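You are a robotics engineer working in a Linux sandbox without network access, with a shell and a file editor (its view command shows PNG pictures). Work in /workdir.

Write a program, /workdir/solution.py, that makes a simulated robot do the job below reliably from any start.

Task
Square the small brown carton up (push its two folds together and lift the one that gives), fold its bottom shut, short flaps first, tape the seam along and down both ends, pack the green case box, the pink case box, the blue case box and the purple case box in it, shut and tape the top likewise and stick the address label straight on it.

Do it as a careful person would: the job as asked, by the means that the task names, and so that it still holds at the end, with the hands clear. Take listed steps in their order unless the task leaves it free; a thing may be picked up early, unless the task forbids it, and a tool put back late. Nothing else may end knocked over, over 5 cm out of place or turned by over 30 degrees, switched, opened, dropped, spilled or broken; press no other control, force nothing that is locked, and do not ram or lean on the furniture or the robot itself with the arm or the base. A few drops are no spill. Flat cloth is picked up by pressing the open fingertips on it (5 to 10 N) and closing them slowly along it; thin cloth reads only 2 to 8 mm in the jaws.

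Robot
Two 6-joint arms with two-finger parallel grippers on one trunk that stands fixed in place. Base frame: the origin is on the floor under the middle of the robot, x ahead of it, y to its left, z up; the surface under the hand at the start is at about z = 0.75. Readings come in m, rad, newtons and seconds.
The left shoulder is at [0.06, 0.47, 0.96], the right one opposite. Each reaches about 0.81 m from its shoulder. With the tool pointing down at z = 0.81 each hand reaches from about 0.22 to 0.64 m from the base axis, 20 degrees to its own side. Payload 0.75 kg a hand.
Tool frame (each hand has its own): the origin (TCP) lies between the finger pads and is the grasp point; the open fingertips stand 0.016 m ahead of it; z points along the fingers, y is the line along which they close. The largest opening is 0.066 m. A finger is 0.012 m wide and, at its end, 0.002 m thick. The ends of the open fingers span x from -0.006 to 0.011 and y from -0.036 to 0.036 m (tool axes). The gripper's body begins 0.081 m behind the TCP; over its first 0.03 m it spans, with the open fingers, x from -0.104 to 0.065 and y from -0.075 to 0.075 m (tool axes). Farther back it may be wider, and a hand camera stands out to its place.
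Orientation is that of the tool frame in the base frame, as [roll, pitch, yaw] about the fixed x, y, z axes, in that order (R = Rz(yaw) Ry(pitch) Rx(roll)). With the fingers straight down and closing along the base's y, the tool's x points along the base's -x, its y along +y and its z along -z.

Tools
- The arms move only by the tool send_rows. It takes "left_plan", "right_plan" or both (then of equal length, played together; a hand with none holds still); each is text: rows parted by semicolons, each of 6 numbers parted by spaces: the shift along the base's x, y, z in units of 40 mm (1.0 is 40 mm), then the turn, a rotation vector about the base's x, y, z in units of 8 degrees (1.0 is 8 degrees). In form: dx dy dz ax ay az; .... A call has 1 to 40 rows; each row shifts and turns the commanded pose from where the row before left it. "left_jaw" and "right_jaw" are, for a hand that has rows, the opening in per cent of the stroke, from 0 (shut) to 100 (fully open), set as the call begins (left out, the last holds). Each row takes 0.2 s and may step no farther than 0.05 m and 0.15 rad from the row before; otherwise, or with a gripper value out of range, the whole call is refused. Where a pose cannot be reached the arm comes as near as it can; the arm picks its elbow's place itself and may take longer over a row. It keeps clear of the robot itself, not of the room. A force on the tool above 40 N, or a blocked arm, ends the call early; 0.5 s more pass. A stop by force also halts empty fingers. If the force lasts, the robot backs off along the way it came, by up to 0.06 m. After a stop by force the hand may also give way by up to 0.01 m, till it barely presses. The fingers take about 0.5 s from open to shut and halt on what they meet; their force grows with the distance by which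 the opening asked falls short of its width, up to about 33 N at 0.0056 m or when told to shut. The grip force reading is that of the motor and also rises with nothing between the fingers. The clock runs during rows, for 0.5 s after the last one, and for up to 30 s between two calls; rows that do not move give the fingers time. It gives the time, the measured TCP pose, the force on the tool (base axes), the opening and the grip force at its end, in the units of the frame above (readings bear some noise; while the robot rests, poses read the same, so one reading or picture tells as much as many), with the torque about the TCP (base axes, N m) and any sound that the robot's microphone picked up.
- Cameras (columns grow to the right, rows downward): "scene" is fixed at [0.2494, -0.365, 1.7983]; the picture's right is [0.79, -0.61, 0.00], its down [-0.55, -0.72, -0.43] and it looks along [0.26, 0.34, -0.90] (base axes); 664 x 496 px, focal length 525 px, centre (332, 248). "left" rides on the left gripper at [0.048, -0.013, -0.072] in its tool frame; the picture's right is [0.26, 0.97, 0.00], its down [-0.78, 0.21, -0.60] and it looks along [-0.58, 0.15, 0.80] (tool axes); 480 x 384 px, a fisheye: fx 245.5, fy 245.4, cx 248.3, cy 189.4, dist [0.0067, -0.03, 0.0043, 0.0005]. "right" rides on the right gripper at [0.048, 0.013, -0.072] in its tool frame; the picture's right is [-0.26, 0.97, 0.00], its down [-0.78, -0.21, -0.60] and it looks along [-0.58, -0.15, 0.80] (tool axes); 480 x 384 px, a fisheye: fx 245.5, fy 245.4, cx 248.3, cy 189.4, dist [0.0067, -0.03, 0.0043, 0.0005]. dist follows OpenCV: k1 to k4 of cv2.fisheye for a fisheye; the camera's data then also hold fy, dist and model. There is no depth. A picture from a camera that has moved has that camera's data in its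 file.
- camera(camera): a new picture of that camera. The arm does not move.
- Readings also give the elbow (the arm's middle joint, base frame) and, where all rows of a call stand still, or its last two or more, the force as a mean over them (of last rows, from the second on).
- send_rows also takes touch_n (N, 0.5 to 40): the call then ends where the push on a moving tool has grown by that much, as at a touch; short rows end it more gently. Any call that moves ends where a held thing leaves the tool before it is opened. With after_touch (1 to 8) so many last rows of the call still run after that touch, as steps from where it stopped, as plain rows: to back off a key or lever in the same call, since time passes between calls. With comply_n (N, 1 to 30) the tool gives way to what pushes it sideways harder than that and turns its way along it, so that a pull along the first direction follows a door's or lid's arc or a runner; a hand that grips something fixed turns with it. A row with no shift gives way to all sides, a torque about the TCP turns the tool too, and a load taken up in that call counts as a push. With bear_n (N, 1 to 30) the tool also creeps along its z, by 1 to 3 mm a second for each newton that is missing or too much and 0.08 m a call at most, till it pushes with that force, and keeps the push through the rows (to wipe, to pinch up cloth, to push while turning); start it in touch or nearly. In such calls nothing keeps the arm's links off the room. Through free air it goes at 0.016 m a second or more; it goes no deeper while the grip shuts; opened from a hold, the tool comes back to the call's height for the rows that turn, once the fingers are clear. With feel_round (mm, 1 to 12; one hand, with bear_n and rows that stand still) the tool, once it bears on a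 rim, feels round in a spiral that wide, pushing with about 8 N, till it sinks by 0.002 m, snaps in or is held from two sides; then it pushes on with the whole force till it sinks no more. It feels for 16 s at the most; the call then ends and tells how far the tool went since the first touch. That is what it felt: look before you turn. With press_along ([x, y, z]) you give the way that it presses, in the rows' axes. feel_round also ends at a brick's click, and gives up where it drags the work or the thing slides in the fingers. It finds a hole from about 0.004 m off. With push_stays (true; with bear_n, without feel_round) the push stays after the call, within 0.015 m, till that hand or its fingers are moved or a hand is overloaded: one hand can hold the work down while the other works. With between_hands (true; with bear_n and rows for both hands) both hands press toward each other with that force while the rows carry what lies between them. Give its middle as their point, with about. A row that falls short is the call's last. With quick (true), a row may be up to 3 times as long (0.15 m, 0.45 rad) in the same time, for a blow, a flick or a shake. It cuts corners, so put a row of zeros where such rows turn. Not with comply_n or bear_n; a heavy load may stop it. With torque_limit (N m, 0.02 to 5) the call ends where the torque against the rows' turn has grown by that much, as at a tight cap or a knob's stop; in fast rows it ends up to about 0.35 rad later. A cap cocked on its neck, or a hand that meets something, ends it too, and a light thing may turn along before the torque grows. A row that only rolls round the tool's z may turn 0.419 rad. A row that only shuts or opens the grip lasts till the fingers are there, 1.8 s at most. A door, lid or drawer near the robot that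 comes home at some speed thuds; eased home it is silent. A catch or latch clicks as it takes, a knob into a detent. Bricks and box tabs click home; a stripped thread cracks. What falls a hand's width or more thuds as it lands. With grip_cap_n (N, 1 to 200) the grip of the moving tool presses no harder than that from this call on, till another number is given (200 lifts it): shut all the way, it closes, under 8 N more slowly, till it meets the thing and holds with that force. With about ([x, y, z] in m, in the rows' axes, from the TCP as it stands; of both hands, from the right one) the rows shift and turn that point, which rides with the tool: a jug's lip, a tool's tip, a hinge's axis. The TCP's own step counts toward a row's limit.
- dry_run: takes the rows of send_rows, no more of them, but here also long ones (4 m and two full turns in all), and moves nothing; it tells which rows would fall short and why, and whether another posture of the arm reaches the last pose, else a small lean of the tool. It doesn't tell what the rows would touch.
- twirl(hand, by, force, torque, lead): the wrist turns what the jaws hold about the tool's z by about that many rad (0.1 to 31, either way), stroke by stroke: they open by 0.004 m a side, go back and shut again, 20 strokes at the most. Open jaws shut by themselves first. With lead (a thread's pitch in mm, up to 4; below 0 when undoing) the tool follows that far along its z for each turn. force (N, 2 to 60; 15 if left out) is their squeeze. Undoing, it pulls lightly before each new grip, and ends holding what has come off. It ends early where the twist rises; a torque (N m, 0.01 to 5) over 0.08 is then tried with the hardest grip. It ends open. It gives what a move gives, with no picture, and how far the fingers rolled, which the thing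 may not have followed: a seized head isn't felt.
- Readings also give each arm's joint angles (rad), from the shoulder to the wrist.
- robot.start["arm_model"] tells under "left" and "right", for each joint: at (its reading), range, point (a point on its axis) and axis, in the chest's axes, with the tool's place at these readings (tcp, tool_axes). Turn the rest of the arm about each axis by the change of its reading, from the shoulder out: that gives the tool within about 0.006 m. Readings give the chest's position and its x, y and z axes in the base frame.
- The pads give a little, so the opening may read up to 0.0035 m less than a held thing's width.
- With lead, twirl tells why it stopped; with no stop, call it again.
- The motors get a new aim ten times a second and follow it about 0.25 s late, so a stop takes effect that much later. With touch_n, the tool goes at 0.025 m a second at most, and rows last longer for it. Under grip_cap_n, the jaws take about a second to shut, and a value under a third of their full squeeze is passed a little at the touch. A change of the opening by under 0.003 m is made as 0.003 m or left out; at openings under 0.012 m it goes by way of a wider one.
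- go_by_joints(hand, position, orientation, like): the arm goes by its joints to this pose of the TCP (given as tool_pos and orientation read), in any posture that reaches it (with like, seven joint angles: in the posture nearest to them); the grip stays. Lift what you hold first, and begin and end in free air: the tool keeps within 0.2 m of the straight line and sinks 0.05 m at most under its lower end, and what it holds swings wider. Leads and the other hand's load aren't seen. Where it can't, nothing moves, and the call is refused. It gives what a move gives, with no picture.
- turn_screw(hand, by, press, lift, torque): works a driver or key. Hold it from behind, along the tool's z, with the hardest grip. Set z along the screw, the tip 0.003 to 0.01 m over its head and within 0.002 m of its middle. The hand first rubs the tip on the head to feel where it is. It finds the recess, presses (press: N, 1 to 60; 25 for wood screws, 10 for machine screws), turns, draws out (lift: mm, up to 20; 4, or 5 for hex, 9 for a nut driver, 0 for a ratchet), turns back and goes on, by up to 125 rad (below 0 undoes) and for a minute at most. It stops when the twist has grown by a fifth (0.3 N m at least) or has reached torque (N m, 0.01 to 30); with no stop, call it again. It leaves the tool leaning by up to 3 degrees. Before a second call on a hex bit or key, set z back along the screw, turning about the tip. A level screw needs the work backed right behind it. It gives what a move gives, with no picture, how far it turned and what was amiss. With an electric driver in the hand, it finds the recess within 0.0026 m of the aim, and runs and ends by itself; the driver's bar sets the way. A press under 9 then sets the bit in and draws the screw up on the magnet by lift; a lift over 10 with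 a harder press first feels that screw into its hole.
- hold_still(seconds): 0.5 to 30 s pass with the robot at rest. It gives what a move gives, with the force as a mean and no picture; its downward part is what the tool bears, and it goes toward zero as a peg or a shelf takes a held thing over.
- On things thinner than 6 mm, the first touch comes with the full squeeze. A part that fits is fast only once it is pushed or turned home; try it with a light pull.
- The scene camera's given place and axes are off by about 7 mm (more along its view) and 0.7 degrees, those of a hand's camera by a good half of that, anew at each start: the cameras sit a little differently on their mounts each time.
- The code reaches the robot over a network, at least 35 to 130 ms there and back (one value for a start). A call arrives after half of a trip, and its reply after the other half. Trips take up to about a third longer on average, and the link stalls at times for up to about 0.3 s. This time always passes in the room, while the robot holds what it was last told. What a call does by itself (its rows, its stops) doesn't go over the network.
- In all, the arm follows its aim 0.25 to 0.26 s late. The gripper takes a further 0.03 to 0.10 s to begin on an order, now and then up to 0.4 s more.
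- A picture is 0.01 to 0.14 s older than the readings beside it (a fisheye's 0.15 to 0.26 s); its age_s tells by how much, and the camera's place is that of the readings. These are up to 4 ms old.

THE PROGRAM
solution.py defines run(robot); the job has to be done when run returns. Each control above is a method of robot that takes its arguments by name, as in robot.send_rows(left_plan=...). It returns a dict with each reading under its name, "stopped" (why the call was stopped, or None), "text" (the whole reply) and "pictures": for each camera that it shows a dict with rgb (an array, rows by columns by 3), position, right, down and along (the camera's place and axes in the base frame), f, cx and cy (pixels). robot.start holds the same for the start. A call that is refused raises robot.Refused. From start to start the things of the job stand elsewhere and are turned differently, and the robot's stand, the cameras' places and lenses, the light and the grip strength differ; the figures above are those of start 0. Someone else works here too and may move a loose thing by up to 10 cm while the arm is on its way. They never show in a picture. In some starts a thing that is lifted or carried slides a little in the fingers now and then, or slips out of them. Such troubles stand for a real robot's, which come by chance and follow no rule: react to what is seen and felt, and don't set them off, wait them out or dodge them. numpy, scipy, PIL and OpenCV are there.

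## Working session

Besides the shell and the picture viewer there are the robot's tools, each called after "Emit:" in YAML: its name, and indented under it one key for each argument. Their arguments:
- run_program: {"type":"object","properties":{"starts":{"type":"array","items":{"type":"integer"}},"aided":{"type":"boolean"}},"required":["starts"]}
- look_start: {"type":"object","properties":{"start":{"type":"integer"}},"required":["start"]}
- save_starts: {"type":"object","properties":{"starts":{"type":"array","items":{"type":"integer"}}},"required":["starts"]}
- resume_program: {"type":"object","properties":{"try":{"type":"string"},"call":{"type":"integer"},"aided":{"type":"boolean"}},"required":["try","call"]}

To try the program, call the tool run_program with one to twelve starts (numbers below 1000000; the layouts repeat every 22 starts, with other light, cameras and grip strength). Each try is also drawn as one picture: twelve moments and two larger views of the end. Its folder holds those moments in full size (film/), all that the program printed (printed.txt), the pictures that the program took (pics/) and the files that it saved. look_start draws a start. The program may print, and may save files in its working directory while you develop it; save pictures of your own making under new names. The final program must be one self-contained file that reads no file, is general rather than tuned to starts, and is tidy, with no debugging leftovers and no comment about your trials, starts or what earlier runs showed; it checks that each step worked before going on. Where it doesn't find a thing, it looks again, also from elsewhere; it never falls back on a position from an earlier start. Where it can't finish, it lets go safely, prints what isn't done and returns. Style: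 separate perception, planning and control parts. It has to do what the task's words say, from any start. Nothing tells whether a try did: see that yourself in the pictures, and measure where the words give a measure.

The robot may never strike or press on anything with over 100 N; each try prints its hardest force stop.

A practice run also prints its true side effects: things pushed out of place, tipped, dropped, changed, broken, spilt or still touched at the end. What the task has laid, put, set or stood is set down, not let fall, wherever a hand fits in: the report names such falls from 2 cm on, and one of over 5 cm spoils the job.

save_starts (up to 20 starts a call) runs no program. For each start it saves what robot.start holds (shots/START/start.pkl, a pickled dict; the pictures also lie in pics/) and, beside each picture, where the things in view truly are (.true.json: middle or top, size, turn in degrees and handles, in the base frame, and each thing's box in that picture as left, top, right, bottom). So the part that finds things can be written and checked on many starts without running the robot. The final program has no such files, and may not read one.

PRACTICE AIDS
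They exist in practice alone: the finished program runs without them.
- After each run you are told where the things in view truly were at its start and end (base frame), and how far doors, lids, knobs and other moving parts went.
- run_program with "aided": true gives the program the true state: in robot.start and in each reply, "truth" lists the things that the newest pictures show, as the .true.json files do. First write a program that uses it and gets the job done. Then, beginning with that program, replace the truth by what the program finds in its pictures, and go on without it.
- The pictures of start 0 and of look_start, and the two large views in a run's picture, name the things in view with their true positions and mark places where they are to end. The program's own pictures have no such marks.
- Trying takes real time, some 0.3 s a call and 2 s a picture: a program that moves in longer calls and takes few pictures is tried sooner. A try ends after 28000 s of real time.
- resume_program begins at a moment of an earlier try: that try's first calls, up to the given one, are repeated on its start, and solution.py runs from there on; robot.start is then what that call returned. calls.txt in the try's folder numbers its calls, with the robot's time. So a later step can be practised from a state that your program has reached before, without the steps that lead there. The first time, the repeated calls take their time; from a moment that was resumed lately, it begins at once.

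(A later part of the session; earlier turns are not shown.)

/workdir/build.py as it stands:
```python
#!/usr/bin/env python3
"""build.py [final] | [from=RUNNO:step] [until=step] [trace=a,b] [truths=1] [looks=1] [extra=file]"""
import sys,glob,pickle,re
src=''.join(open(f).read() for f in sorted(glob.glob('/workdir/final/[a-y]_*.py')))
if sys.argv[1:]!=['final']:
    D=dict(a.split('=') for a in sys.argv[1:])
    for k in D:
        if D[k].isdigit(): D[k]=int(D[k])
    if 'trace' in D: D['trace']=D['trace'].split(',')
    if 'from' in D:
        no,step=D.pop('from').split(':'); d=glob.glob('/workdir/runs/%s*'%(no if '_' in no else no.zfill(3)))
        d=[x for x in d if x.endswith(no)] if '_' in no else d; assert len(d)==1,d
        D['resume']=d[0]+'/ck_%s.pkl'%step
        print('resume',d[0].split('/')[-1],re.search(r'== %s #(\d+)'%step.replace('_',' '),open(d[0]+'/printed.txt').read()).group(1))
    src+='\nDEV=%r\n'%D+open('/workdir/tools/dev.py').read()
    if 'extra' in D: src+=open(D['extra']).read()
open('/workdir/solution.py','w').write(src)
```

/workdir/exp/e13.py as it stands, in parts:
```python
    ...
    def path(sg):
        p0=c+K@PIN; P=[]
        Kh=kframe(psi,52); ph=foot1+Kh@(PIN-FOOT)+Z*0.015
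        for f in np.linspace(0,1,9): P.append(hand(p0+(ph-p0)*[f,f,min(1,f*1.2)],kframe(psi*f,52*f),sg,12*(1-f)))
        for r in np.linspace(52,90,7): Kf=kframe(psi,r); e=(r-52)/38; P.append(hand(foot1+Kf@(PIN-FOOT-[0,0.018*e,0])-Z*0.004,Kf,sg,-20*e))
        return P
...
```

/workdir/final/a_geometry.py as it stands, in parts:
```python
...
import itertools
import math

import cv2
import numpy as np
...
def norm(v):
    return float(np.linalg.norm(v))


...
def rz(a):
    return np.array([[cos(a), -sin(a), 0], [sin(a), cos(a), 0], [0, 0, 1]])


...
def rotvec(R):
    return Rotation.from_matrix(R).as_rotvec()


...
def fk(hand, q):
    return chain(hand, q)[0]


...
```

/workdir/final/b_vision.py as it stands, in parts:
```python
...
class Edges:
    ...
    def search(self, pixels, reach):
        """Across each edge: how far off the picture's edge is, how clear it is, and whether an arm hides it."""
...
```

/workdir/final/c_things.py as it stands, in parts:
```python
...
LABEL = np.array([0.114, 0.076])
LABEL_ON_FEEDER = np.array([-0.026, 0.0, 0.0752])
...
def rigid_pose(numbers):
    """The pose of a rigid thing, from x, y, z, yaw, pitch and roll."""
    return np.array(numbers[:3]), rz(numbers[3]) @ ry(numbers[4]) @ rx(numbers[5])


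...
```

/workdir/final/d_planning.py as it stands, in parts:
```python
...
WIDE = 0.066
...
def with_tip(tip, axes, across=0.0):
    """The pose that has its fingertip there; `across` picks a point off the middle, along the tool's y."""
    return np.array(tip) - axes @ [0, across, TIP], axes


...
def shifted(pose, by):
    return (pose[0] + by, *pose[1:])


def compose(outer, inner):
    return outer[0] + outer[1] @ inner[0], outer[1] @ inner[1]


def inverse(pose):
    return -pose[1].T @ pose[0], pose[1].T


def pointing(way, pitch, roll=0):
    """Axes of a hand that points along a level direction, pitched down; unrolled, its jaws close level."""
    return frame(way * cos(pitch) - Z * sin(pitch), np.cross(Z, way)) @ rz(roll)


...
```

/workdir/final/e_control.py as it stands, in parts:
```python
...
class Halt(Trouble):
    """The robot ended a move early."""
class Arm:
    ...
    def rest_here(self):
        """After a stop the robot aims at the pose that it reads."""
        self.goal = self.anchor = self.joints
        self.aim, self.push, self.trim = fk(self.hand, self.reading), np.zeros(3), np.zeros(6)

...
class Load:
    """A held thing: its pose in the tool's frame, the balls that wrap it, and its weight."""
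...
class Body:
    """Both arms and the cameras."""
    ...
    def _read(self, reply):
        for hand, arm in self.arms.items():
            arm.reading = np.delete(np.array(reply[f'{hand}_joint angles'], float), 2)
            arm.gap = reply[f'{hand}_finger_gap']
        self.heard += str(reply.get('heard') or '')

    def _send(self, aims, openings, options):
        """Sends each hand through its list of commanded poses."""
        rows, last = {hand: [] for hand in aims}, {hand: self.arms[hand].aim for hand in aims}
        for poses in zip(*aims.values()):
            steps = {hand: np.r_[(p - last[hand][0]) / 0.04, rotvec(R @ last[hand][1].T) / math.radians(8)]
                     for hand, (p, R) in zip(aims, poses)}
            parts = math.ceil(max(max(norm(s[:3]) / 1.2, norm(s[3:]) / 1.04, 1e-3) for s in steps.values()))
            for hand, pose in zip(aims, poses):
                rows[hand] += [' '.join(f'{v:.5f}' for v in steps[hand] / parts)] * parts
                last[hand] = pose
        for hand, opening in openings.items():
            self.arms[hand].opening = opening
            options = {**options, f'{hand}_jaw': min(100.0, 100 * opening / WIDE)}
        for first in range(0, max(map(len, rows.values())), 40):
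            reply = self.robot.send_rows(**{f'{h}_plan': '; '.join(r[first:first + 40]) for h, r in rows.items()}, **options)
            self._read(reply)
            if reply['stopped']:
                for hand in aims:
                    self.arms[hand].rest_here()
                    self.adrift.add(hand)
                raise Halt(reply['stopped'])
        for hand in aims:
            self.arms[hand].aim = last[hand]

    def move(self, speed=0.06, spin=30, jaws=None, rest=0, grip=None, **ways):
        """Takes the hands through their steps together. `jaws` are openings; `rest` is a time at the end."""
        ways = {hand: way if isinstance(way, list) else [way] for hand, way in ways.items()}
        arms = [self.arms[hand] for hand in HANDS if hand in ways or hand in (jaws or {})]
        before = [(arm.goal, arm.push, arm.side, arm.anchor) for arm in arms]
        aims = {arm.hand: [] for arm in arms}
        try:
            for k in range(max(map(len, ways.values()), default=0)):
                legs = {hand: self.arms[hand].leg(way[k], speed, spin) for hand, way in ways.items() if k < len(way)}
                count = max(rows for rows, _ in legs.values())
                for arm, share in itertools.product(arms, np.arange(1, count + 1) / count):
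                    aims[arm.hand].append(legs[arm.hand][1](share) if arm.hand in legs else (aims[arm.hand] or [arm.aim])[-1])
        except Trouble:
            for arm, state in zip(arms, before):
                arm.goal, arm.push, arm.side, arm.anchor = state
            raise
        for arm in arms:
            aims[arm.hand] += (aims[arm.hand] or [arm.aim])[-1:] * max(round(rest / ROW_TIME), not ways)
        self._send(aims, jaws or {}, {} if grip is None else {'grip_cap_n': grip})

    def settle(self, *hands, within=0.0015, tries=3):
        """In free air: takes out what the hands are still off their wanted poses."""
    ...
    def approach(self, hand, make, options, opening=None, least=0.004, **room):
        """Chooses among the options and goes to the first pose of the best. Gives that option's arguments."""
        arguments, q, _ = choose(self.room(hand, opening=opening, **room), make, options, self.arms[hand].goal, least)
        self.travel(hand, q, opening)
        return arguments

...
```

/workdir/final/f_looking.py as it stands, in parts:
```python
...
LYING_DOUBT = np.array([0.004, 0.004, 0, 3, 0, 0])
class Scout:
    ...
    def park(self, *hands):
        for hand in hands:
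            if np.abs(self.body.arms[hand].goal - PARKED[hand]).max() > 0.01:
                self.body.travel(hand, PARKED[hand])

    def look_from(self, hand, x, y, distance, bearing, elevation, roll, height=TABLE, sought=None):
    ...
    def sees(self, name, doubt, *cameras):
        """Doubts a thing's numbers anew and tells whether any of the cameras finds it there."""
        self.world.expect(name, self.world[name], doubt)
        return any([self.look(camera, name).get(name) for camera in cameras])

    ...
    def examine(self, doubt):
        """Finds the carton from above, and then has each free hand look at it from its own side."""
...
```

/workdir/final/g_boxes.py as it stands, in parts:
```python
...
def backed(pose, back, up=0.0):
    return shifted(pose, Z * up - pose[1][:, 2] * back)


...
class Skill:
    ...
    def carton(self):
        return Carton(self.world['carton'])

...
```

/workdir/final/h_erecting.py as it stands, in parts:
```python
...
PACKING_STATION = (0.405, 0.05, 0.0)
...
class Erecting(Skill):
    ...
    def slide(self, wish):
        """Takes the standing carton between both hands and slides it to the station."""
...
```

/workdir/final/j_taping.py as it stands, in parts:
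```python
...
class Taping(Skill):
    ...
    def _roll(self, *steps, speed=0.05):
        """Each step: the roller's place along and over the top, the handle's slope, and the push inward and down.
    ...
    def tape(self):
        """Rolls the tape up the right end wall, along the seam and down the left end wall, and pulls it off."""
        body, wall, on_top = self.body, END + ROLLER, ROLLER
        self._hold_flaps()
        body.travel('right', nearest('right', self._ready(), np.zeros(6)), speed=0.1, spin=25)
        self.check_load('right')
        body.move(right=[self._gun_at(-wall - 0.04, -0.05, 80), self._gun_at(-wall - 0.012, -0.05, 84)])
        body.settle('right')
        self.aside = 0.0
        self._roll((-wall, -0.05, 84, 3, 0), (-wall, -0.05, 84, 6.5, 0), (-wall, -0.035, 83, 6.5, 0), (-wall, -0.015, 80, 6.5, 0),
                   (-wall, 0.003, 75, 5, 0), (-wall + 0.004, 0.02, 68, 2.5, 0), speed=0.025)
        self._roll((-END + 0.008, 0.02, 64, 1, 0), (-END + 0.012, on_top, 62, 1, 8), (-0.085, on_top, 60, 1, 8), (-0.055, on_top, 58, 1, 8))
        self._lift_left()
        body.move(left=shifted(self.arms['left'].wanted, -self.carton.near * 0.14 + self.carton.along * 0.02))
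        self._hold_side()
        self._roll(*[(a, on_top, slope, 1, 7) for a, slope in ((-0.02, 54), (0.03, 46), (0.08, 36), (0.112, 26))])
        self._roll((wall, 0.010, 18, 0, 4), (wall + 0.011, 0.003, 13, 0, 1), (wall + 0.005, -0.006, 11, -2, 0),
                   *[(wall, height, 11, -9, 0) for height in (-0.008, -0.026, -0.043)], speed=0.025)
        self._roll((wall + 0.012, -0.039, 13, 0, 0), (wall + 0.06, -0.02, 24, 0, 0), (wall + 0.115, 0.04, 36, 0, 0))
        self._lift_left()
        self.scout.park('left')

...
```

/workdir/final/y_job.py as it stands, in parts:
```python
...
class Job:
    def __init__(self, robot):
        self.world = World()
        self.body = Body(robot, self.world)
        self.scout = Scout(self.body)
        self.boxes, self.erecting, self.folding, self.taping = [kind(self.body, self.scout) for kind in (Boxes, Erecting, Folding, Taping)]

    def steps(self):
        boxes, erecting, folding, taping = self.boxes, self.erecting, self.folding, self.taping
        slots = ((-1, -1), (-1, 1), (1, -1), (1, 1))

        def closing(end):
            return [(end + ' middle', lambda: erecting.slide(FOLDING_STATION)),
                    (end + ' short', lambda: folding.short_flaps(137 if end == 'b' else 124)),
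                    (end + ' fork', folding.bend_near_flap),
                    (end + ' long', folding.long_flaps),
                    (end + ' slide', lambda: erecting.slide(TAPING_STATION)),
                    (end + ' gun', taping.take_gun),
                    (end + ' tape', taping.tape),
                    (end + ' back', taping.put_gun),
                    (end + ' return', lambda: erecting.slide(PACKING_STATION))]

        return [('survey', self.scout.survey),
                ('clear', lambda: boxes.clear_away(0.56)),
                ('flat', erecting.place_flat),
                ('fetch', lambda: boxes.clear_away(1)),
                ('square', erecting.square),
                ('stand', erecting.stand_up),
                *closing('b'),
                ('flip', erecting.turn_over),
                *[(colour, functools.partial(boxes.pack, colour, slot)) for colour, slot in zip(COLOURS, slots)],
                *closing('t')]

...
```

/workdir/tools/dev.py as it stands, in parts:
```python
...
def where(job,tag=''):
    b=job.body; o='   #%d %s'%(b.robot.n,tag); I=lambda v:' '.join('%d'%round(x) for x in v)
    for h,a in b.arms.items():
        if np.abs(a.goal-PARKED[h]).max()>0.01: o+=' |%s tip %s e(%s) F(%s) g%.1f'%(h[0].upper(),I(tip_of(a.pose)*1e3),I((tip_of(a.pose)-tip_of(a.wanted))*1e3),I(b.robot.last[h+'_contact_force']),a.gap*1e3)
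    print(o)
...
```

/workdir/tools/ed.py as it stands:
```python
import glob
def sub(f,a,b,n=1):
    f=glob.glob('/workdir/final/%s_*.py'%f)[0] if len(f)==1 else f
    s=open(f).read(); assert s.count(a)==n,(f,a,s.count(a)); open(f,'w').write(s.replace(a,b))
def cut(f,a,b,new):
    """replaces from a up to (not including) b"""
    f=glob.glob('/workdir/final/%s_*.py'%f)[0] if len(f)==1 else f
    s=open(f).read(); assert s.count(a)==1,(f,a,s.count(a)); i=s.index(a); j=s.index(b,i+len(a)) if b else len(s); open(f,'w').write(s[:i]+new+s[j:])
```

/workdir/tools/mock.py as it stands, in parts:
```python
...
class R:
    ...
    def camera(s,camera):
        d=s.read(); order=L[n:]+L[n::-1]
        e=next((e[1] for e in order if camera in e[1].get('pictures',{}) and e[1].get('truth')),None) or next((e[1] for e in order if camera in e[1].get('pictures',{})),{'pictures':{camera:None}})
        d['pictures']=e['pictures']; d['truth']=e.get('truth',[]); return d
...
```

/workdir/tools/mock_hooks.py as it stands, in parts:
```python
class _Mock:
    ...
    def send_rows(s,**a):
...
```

```bash
cd /workdir && tail -3 runs/079_start1/calls.txt | cut -c1-300; python3 - <<'E'
import sys; sys.path.insert(0,'tools')
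from ed import *
cut('e',"    def _send(","    def move(",'''    def _send(self, aims, openings, options):
        """Sends each hand through its list of commanded poses. Card that merely brushes past both fingers
        makes the robot stop as for a lost load; the move then goes on from there."""
        arms, last = [self.arms[hand] for hand in aims], [self.arms[hand].aim for hand in aims]
        rows = []
        for k, poses in enumerate(zip(*aims.values())):
            steps = np.array([np.r_[(p - q) / 0.04, rotvec(R @ S.T) / math.radians(8)] for (p, R), (q, S) in zip(poses, last)])
            parts = math.ceil(max(np.linalg.norm(steps.reshape(-1, 3), axis=1).max() / 1.04, 1e-3))
            rows, last = rows + [(k, steps / parts)] * parts, poses
        for hand, opening in openings.items():
            self.arms[hand].opening = opening
            options = {**options, f'{hand}_jaw': min(100.0, 100 * opening / WIDE)}
        for first in range(0, len(rows), 40):
            plans = {f'{hand}_plan': '; '.join(' '.join(f'{v:.5f}' for v in steps[i]) for _, steps in rows[first:first + 40])
                     for i, hand in enumerate(aims)}
            reply = self.robot.send_rows(**plans, **options)
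            self._read(reply)
            if not reply['stopped']:
                continue
            self.adrift.update(aims)
            brushed = re.search(r'row (\\d+) \\((left|right) hand\\): the held thing left', reply['stopped'])
            if not brushed or self.arms[brushed[2]].load is not None:
                for arm in arms:
                    arm.rest_here()
                raise Halt(reply['stopped'])
            for arm in arms:
                arm.aim = fk(arm.hand, arm.reading)
            k = rows[min(first + int(brushed[1]), len(rows)) - 1][0]
            return self._send({hand: poses[k:] for hand, poses in aims.items()}, openings, options)
        for arm, pose in zip(arms, last):
            arm.aim = pose

''')
sub('a',"import math\n","import math\nimport re\n")
sub('y',"""                    (end + ' back', taping.put_gun),
                    (end + ' return', lambda: erecting.slide(PACKING_STATION))]""","""                    (end + ' back', taping.put_gun)]""")
sub('y',"""                ('flip', erecting""","""                ('b return', lambda: erecting.slide(PACKING_STATION)),
                ('flip', erecting""")
E
grep -h "left the tool" runs/0[3-7]*/printed.txt | cut -c1-200 | sort | uniq | head -5;  ./build.py from=079:t_long until=t_back extra=exp/gt.py trace=t\ slide
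```

```text
694 1225.3 s send_rows
695 1227.0 s send_rows
696 1227.1 s camera
  #695 STOP stopped in row 4 (right hand): the held thing left the tool; the commanded pose is now the
  STOP stopped in row 26 (right hand): the held thing left the tool; the commanded pose is now the measured one
  STOP stopped in row 3 (right hand): the held thing left the tool; the commanded pose is now the measured one
  STOP stopped in row 34 (right hand): the held thing left the tool; the commanded pose is now the measured one
FAILED t slide #695 Halt('stopped in row 4 (right hand): the held thing left the tool; the commanded pose is now the measured one') _send:1139 < move:1161 < _carry:1772 < _slide:1816 < slide:1747
resume 079_start1 678
```

Emit:
resume_program:
  try: "079_start1"
  call: 678
  aided: true

```text
start 1: the program ran to its end; ended at 1405 s after 132 calls; force stops 0; side effects: none; picture: runs/080_start1/film.png
truly, at the start (base frame, m): green case box middle [0.346, 0.102, 0.769], turned -41.0 degrees; small brown carton inside top [0.435, -0.085, 0.838], turned -90.0 degrees; pink case box middle [0.376, 0.24, 0.769], turned 170.0 degrees; blue case box middle [0.487, 0.139, 0.769], turned 90.0 degrees; purple case box middle [0.692, -0.273, 0.769], turned -83.0 degrees; address label middle [0.625, 0.16, 0.825], turned -90.0 degrees; small brown carton back bottom flap middle [0.386, -0.255, 0.762], turned to 0.0 degrees (shut 90.0, open 0.0); small brown carton front bottom flap middle [0.386, -0.085, 0.752], turned to 0.0 degrees (shut 90.0, open 0.0); small brown carton back wall middle [0.48, -0.255, 0.762], turned to 178.0 degrees (shut 90.0, open 0.0); small brown carton left bottom flap middle [0.39, -0.05, 0.759], turned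 to 0.0 degrees (shut 90.0, open 0.0); small brown carton left wall middle [0.48, -0.05, 0.759], turned to 2.0 degrees (shut 90.0, open 0.0); small brown carton back top flap middle [0.574, -0.255, 0.762], turned to 0.0 degrees (shut 90.0, open 0.0); small brown carton front top flap middle [0.574, -0.085, 0.752], turned to 0.0 degrees (shut 90.0, open 0.0); small brown carton left top flap middle [0.57, -0.05, 0.759], turned to 0.0 degrees (shut 90.0, open 0.0); red tape gun middle [0.499, -0.503, 0.779], turned 5.0 degrees; label feeder middle [0.651, 0.16, 0.787], turned -90.0 degrees
truly, at the end (base frame, m): small brown carton middle [0.481, -0.082, 0.802], turned -35.0 degrees; pink case box middle [0.458, -0.228, 0.776], turned -35.0 degrees; address label middle [0.625, 0.16, 0.825], turned -90.0 degrees
truly, parts that move: small brown carton back bottom flap turns from 90 (shut) to 0 (open) degrees: 0 at the start, 0 to 90.2 on the way, 90 at the end; small brown carton front bottom flap turns from 90 (shut) to 0 (open) degrees: 0 at the start, 0 to 90.2 on the way, 90 at the end; small brown carton back wall turns from 90 (shut) to 0 (open) degrees: 178 at the start, 92.2 to 178 on the way, 92.2 at the end; small brown carton left bottom flap turns from 90 (shut) to 0 (open) degrees: 0 at the start, 0 to 89.9 on the way, 89.7 at the end; small brown carton left wall turns from 90 (shut) to 0 (open) degrees: 2 at the start, 2 to 87.8 on the way, 87.8 at the end; small brown carton back top flap turns from 90 (shut) to 0 (open) degrees: 0 at the start, -1.5 to 90.3 on the way, 90.2 at the end; small brown carton front top flap turns from 90 (shut) to 0 (open) degrees: 0 at the start, -1 to 90.3 on the way, 90.3 at the end; small brown carton left top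 flap turns from 90 (shut) to 0 (open) degrees: 0 at the start, 0 to 123.9 on the way, 90 at the end
pu2
#738 (-135 -50 84 3 0) kin -135 3 -54 > a-136 n8 h-51 al83 roll2 |C 434 -155 y56 fl 90 90 ? ? rip
#740 (-135 -50 84 6 0) kin -119 -2 -54 > a-136 n7 h-53 al79 roll3 |C 434 -155 y56 fl 90 90 ? ? 
#742 (-135 -35 83 6 0) kin -116 1 -43 > a-134 n3 h-42 al78 roll1 |C 434 -155 y56 fl 90 90 ? ? 
#744 (-135 -15 80 6 0) kin -116 -0 -21 > a-136 n2 h-19 al74 roll1 |C 434 -155 y56 fl 90 90 ? ? rip, rip
#746 (-135 3 75 5 0) kin -116 -3 -3 > a-134 n-2 h-0 al71 roll-0 |C 434 -155 y56 fl 90 90 ? ? 
#748 (-131 20 68 2 0) kin -118 -0 12 > a-118 n-7 h11 al70 roll-2 |C 434 -155 y56 fl 90 90 ? ? 
#750 (-115 20 64 1 0) kin -111 2 14 > a-112 n-2 h13 al65 roll-1 |C 434 -155 y56 fl 90 90 ? ? 
#752 (-112 12 62 1 8) kin -104 -3 8 > a-109 n-2 h10 al60 roll0 |C 434 -155 y56 fl 90 90 ? ? rip
#754 (-85 12 60 1 8) kin -77 3 8 > a-83 n4 h10 al58 roll0 |C 434 -155 y56 fl 90 90 ? ? rip
#756 (-55 12 58 1 8) kin -48 2 8 > a-53 n2 h10 al56 roll-0 |C 434 -155 y56 fl 90 90 ? ? rip
#767 (-20 12 54 1 7) kin -16 2 5 > a-28 n2 h10 al49 roll1 |C 434 -155 y56 fl 90 90 ? ? rip
#769 (30 12 46 1 7) kin 36 1 1 > a21 n-3 h10 al40 roll0 |C 434 -155 y56 fl 90 90 ? ? rip
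#771 (80 12 36 1 7) kin 84 1 -2 > a70 n-2 h10 al30 roll-0 |C 434 -155 y56 fl 90 90 ? ? rip, rip
#773 (112 12 26 1 7) kin 115 -0 -5 > a103 n-5 h10 al20 roll0 |C 434 -155 y56 fl 90 90 ? ? rip
#775 (135 10 18 0 4) kin 137 -0 -3 > a137 n-3 h-7 al20 roll0 |C 434 -155 y56 fl 90 90 ? ? rip
#777 (146 3 13 0 1) kin 145 -0 -3 > a144 n-3 h-5 al15 roll-0 |C 434 -155 y56 fl 90 90 ? ? 
#779 (140 -6 11 -2 0) kin 137 -1 -4 > a136 n-6 h-7 al13 roll0 |C 434 -155 y56 fl 90 90 ? ? rip
#781 (135 -8 11 -9 0) kin 136 -2 -1 > a137 n-5 h-7 al13 roll1 |C 434 -155 y56 fl 90 90 ? ? 
#783 (135 -26 11 -9 0) kin 132 1 -22 > a136 n-2 h-32 al15 roll0 |C 434 -155 y56 fl 90 90 ? ? rip
#785 (135 -43 11 -9 0) kin 133 -0 -30 > a136 n-2 h-40 al15 roll0 |C 434 -155 y56 fl 90 90 ? ? 
#787 (147 -39 13 0 0) kin 146 0 -32 > a149 n0 h-42 al17 roll-0 |C 434 -155 y56 fl 90 90 ? ? 
#789 (195 -20 24 0 0) kin 194 -1 -16 > a199 n-2 h-24 al28 roll-0 |C 434 -155 y56 fl 90 90 ? ? 
#791 (250 40 36 0 0) kin 248 2 46 > a255 n-1 h39 al40 roll-0 |C 434 -155 y56 fl 90 90 ? ? snap
    est [ 436 -158  804] yaw 54.5 roll 0 sh 2.0 up [90 90 90 90]
    tru [ 433 -155  802] yaw 54.8 t [-0.  0.  1.] th [87.8] bot ? ? ? ? top 90 90 ? 90
== t tape #797 t1368 cpu1
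    est [ 436 -158  804] yaw 54.5 roll 0 sh 2.0 up [90 90 90 90]
    tru front [0.481, -0.082, 0.802] yaw 55.0 tilt 90 
== t back #810 t1405 cpu0
```

```bash
cd /workdir
python3 - <<'E'
import sys; sys.path.insert(0,'tools')
from ed import *
sub('j',"""*[(wall, height, 11, -9, 0) for height in (-0.008, -0.026, -0.043)], speed=0.025)
        self._roll((wall + 0.012, -0.039, 13, 0, 0), (wall + 0.06, -0.02, 24, 0, 0),""","""(wall, -0.008, 11, -9, 0), (wall, -0.028, 11, -9, 0), (wall, -0.04, 13, -9, 0), (wall, -0.05, 15, -9, 0), speed=0.025)
        self._roll((wall + 0.012, -0.045, 17, 0, 0), (wall + 0.06, -0.02, 25, 0, 0),""")
sub('y',"""                *closing('t')]""","""                *closing('t'),
                ('peel', self.labelling.take),
                ('label', self.labelling.stick)]""")
sub('y',"self.boxes, self.erecting, self.folding, self.taping = [kind(self.body, self.scout) for kind in (Boxes, Erecting, Folding, Taping)]",
"self.boxes, self.erecting, self.folding, self.taping, self.labelling = [\n            kind(self.body, self.scout) for kind in (Boxes, Erecting, Folding, Taping, Labelling)]")
E
cat > final/k_label.py <<'E'
# ======================================================================================
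# The steps: the address label
# ======================================================================================

LABEL_BALLS = np.array([[x, y, -0.005, 0.022] for x in (-0.035, 0, 0.035) for y in (-0.018, 0.018)])
PINCH_DEPTH = 0.013


def label_grip(pitch, roll, skew):
    """The tool's pose in the label's frame: one finger over and one under the end that overhangs the feeder."""
    return with_tip((PINCH_DEPTH - LABEL[0] / 2, 0, 0), pointing(rz(skew) @ X, pitch, roll))


class Labelling(Skill):
    """Peels the label off its feeder with the left hand and sticks it on the carton."""

    def _to_label(self, *grip):
        place, axes = compose(rigid_pose(self.world['feeder']), (LABEL_ON_FEEDER, np.eye(3)))
        pinch = compose((place, axes), label_grip(*grip))
        return [backed(pinch, 0.07), backed(pinch, 0.03), pinch,
                *[shifted(pinch, axes @ [-back, 0, up]) for back, up in ((0.01, 0.012), (0.05, 0.04), (0.10, 0.085))]]

    def take(self):
        body, arm = self.body, self.arms['left']
        options = [(abs(pitch - 22) / 15 + abs(skew) / 30, pitch, roll, skew)
                   for pitch in (16, 22, 28) for roll in (90, -90) for skew in range(-60, 31, 15)]
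        grip = body.approach('left', self._to_label, options, 0.03, without=['feeder'])
        self.scout.sees('feeder', LYING_DOUBT / 2, 'left', 'scene')
        poses = self._to_label(*grip)
        body.move(left=poses[1])
        body.settle('left')
        body.move(0.03, left=poses[2])
        body.settle('left')
        body.move(jaws={'left': 0}, grip=200, rest=0.8)
        arm.load = Load('label', inverse(label_grip(*grip)), LABEL_BALLS, 0)
        for pose in poses[3:]:
            body.move(0.03, left=pose)

    def stick(self):
        pass


E
cat > exp/x3.py <<'E'
def lab(job,*cams):
    p=job.body.robot
    for c in cams:
        p.camera(camera=c); t=[t for t in p.fresh if t['name']=='address label']
        if t and c==cams[0]: a=job.body.arms['left']; print('      label',{k:v for k,v in t[0].items() if k not in ('name','box')},'exp',a.load and np.round(compose(a.pose,a.load.pose)[0],3))
def dev_peel(job):
    job.scout.examine(job.erecting.doubt); job.scout.park('left'); job.scout.look_from('right',*job.world['feeder'][:2]-[.06,0],.33,275,25,0,.84)
    m=Body.move
    def g(self,*a,**k):
        m(self,*a,**k)
        import sys
        if sys._getframe(1).f_code.co_name=='take': where(job); lab(job,'left','right')
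    Body.move=g
    job.labelling.take(); Body.move=m
E
./build.py from=080:t_back until=peel extra=exp/x3.py; python3 tools/mock2.py 0,4,19,20
```

```text
resume 080_start1 810
 0 (14s)  long_flaps:1954 r reach -2.4; long_flaps:1956 r reach 2.6; take:2153 l feeder -1.8; take:2156 l feeder -21.4
19 (14s)  long_flaps:1954 r reach 10.9; put_gun:2104 r reach 14.7
20 (14s)  long_flaps:1954 r reach -2.4
```

Emit:
resume_program:
  try: "080_start1"
  call: 810
  aided: true

```text
start 1: the program ran to its end; ended at 1440 s after 34 calls; force stops 0; side effects: order label is still touched; picture: runs/081_start1/film.png
truly, at the start (base frame, m): green case box middle [0.346, 0.102, 0.769], turned -41.0 degrees; small brown carton inside top [0.435, -0.085, 0.838], turned -90.0 degrees; pink case box middle [0.376, 0.24, 0.769], turned 170.0 degrees; blue case box middle [0.487, 0.139, 0.769], turned 90.0 degrees; purple case box middle [0.692, -0.273, 0.769], turned -83.0 degrees; address label middle [0.625, 0.16, 0.825], turned -90.0 degrees; small brown carton back bottom flap middle [0.386, -0.255, 0.762], turned to 0.0 degrees (shut 90.0, open 0.0); small brown carton front bottom flap middle [0.386, -0.085, 0.752], turned to 0.0 degrees (shut 90.0, open 0.0); small brown carton back wall middle [0.48, -0.255, 0.762], turned to 178.0 degrees (shut 90.0, open 0.0); small brown carton left bottom flap middle [0.39, -0.05, 0.759], turned to 0.0 degrees (shut 90.0, open 0.0); small brown carton left wall middle [0.48, -0.05, 0.759], turned to 2.0 degrees (shut 90.0, open 0.0); small brown carton back top flap middle [0.574, -0.255, 0.762], turned to 0.0 degrees (shut 90.0, open 0.0); small brown carton front top flap middle [0.574, -0.085,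 0.752], turned to 0.0 degrees (shut 90.0, open 0.0); small brown carton left top flap middle [0.57, -0.05, 0.759], turned to 0.0 degrees (shut 90.0, open 0.0); red tape gun middle [0.499, -0.503, 0.779], turned 5.0 degrees; label feeder middle [0.651, 0.16, 0.787], turned -90.0 degrees
truly, at the end (base frame, m): small brown carton middle [0.481, -0.082, 0.802], turned -35.0 degrees; address label middle [0.517, 0.16, 0.882], turned -90.0 degrees; small brown carton back top flap middle [0.411, -0.192, 0.853], turned to 90.2 degrees (shut 90.0, open 0.0); label feeder middle [0.651, 0.16, 0.787], turned -90.0 degrees; small brown carton back wall middle [0.386, -0.228, 0.802], turned to 92.2 degrees (shut 90.0, open 0.0); small brown carton right top flap middle [0.497, -0.202, 0.849], turned to 90.0 degrees (shut 90.0, open 0.0); small brown carton left top flap middle [0.37, -0.108, 0.849], turned to 90.0 degrees (shut 90.0, open 0.0); small brown carton front top flap middle [0.456, -0.118, 0.853], turned to 90.3 degrees (shut 90.0, open 0.0); small brown carton right wall middle [0.533, -0.225, 0.802], turned to 87.8 degrees (shut 90.0, open 0.0); small brown carton left wall middle [0.334, -0.085, 0.802], turned to 87.8 degrees (shut 90.0, open 0.0); red tape gun middle [0.496, -0.498, 0.779], turned 2.0 degrees
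truly, parts that move: small brown carton back bottom flap turns from 90 (shut) to 0 (open) degrees: 0 at the start, 0 to 90 on the way, 90 at the end; small brown carton front bottom flap turns from 90 (shut) to 0 (open) degrees: 0 at the start, 0 to 90 on the way, 90 at the end; small brown carton back wall turns from 90 (shut) to 0 (open) degrees: 178 at the start, 92.2 to 178 on the way, 92.2 at the end; small brown carton left bottom flap turns from 90 (shut) to 0 (open) degrees: 0 at the start, 0 to 0 on the way, 0 at the end; small brown carton left wall turns from 90 (shut) to 0 (open) degrees: 2 at the start, 2 to 87.8 on the way, 87.8 at the end; small brown carton back top flap turns from 90 (shut) to 0 (open) degrees: 0 at the start, 0 to 90.3 on the way, 90.2 at the end; small brown carton front top flap turns from 90 (shut) to 0 (open) degrees: 0 at the start, 0 to 90.3 on the way, 90.3 at the end; small brown carton left top flap turns from 90 (shut) to 0 (open) degrees: 0 at the start, 0 to 90 on the way, 90 at the end
   #822  |L tip 558 155 838 e(0 -1 2) F(-7 6 4) g29.9 |R tip 355 -319 998 e(0 -1 3) F(-1 -1 2) g65.9
      label {'centre': [0.625, 0.16, 0.825], 'size': [0.076, 0.114, 0.0], 'yaw': -90.0, 'tilt': 0, 'foot_top_z': [0.824, 0.826]} exp None
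   #826  |L tip 587 156 826 e(1 1 1) F(-7 6 5) g29.9 |R tip 354 -318 998 e(-1 0 3) F(-1 -1 1) g65.9
      label {'centre': [0.625, 0.16, 0.825], 'size': [0.076, 0.114, 0.0], 'yaw': -90.0, 'tilt': 0, 'foot_top_z': [0.824, 0.826]} exp None
   #832  |L tip 586 155 827 e(0 -1 2) F(-13 10 10) g2.2 |R tip 355 -318 998 e(0 0 3) F(0 -1 1) g65.9
      label {'centre': [0.625, 0.16, 0.826], 'size': [0.076, 0.114, 0.0], 'yaw': -90.0, 'tilt': 0, 'foot_top_z': [0.825, 0.827]} exp None
   #835  |L tip 578 155 840 e(2 -1 3) F(7 -7 -5) g0.0 |R tip 355 -318 998 e(0 0 3) F(-2 -1 1) g65.9
      label {'centre': [0.617, 0.16, 0.834], 'size': [0.076, 0.114, 0.0], 'yaw': -90.0, 'tilt': 4, 'foot_top_z': [0.825, 0.842]} exp [0.622 0.155 0.84 ]
   #838  |L tip 536 154 866 e(0 -1 1) F(8 -7 -6) g0.0 |R tip 355 -318 998 e(0 0 3) F(-1 0 1) g65.9
      label {'centre': [0.572, 0.159, 0.846], 'size': [0.076, 0.114, 0.0], 'yaw': -90.0, 'tilt': 23, 'foot_top_z': [0.825, 0.868]} exp [0.58  0.154 0.866]
   #841  |L tip 486 155 911 e(0 -1 0) F(7 -7 -5) g0.0 |R tip 355 -318 997 e(0 0 2) F(-1 -1 1) g65.9
      label {'centre': [0.517, 0.16, 0.882], 'size': [0.076, 0.114, 0.0], 'yaw': -90.0, 'tilt': 36, 'foot_top_z': [0.851, 0.913]} exp [0.53  0.155 0.911]
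    est [ 436 -158  804] yaw 54.4 roll 0 sh 2.0 up [90 90 90 90]
    tru [ 434 -155  802] yaw 54.8 t [0. 0. 1.] th [87.8] bot ? ? ? ? top 90 90 90 90
== peel #844 t1439 cpu1
```

```bash
cd /workdir && python3 - <<'E'
import glob,cv2,numpy as np
fs=sorted(glob.glob('runs/081_start1/pics/*.png'))
fs=[f for f in fs if 'scene' not in f][-15:]
print([f[-14:] for f in fs])
pick=[fs[i] for i in (0,1,-8,-7,-2,-1)] 
ims=[cv2.resize(cv2.imread(f),None,fx=.85,fy=.85,interpolation=cv2.INTER_AREA) for f in pick]
cv2.imwrite('view/a.png',np.vstack([np.hstack(ims[:3]),np.hstack(ims[3:])]))
E
```

```text
['s/888_left.png', '/891_right.png', 's/894_left.png', 's/897_left.png', '/898_right.png', 's/901_left.png', '/902_right.png', 's/907_left.png', '/908_right.png', 's/910_left.png', '/911_right.png', 's/913_left.png', '/914_right.png', 's/916_left.png', '/917_right.png']
```

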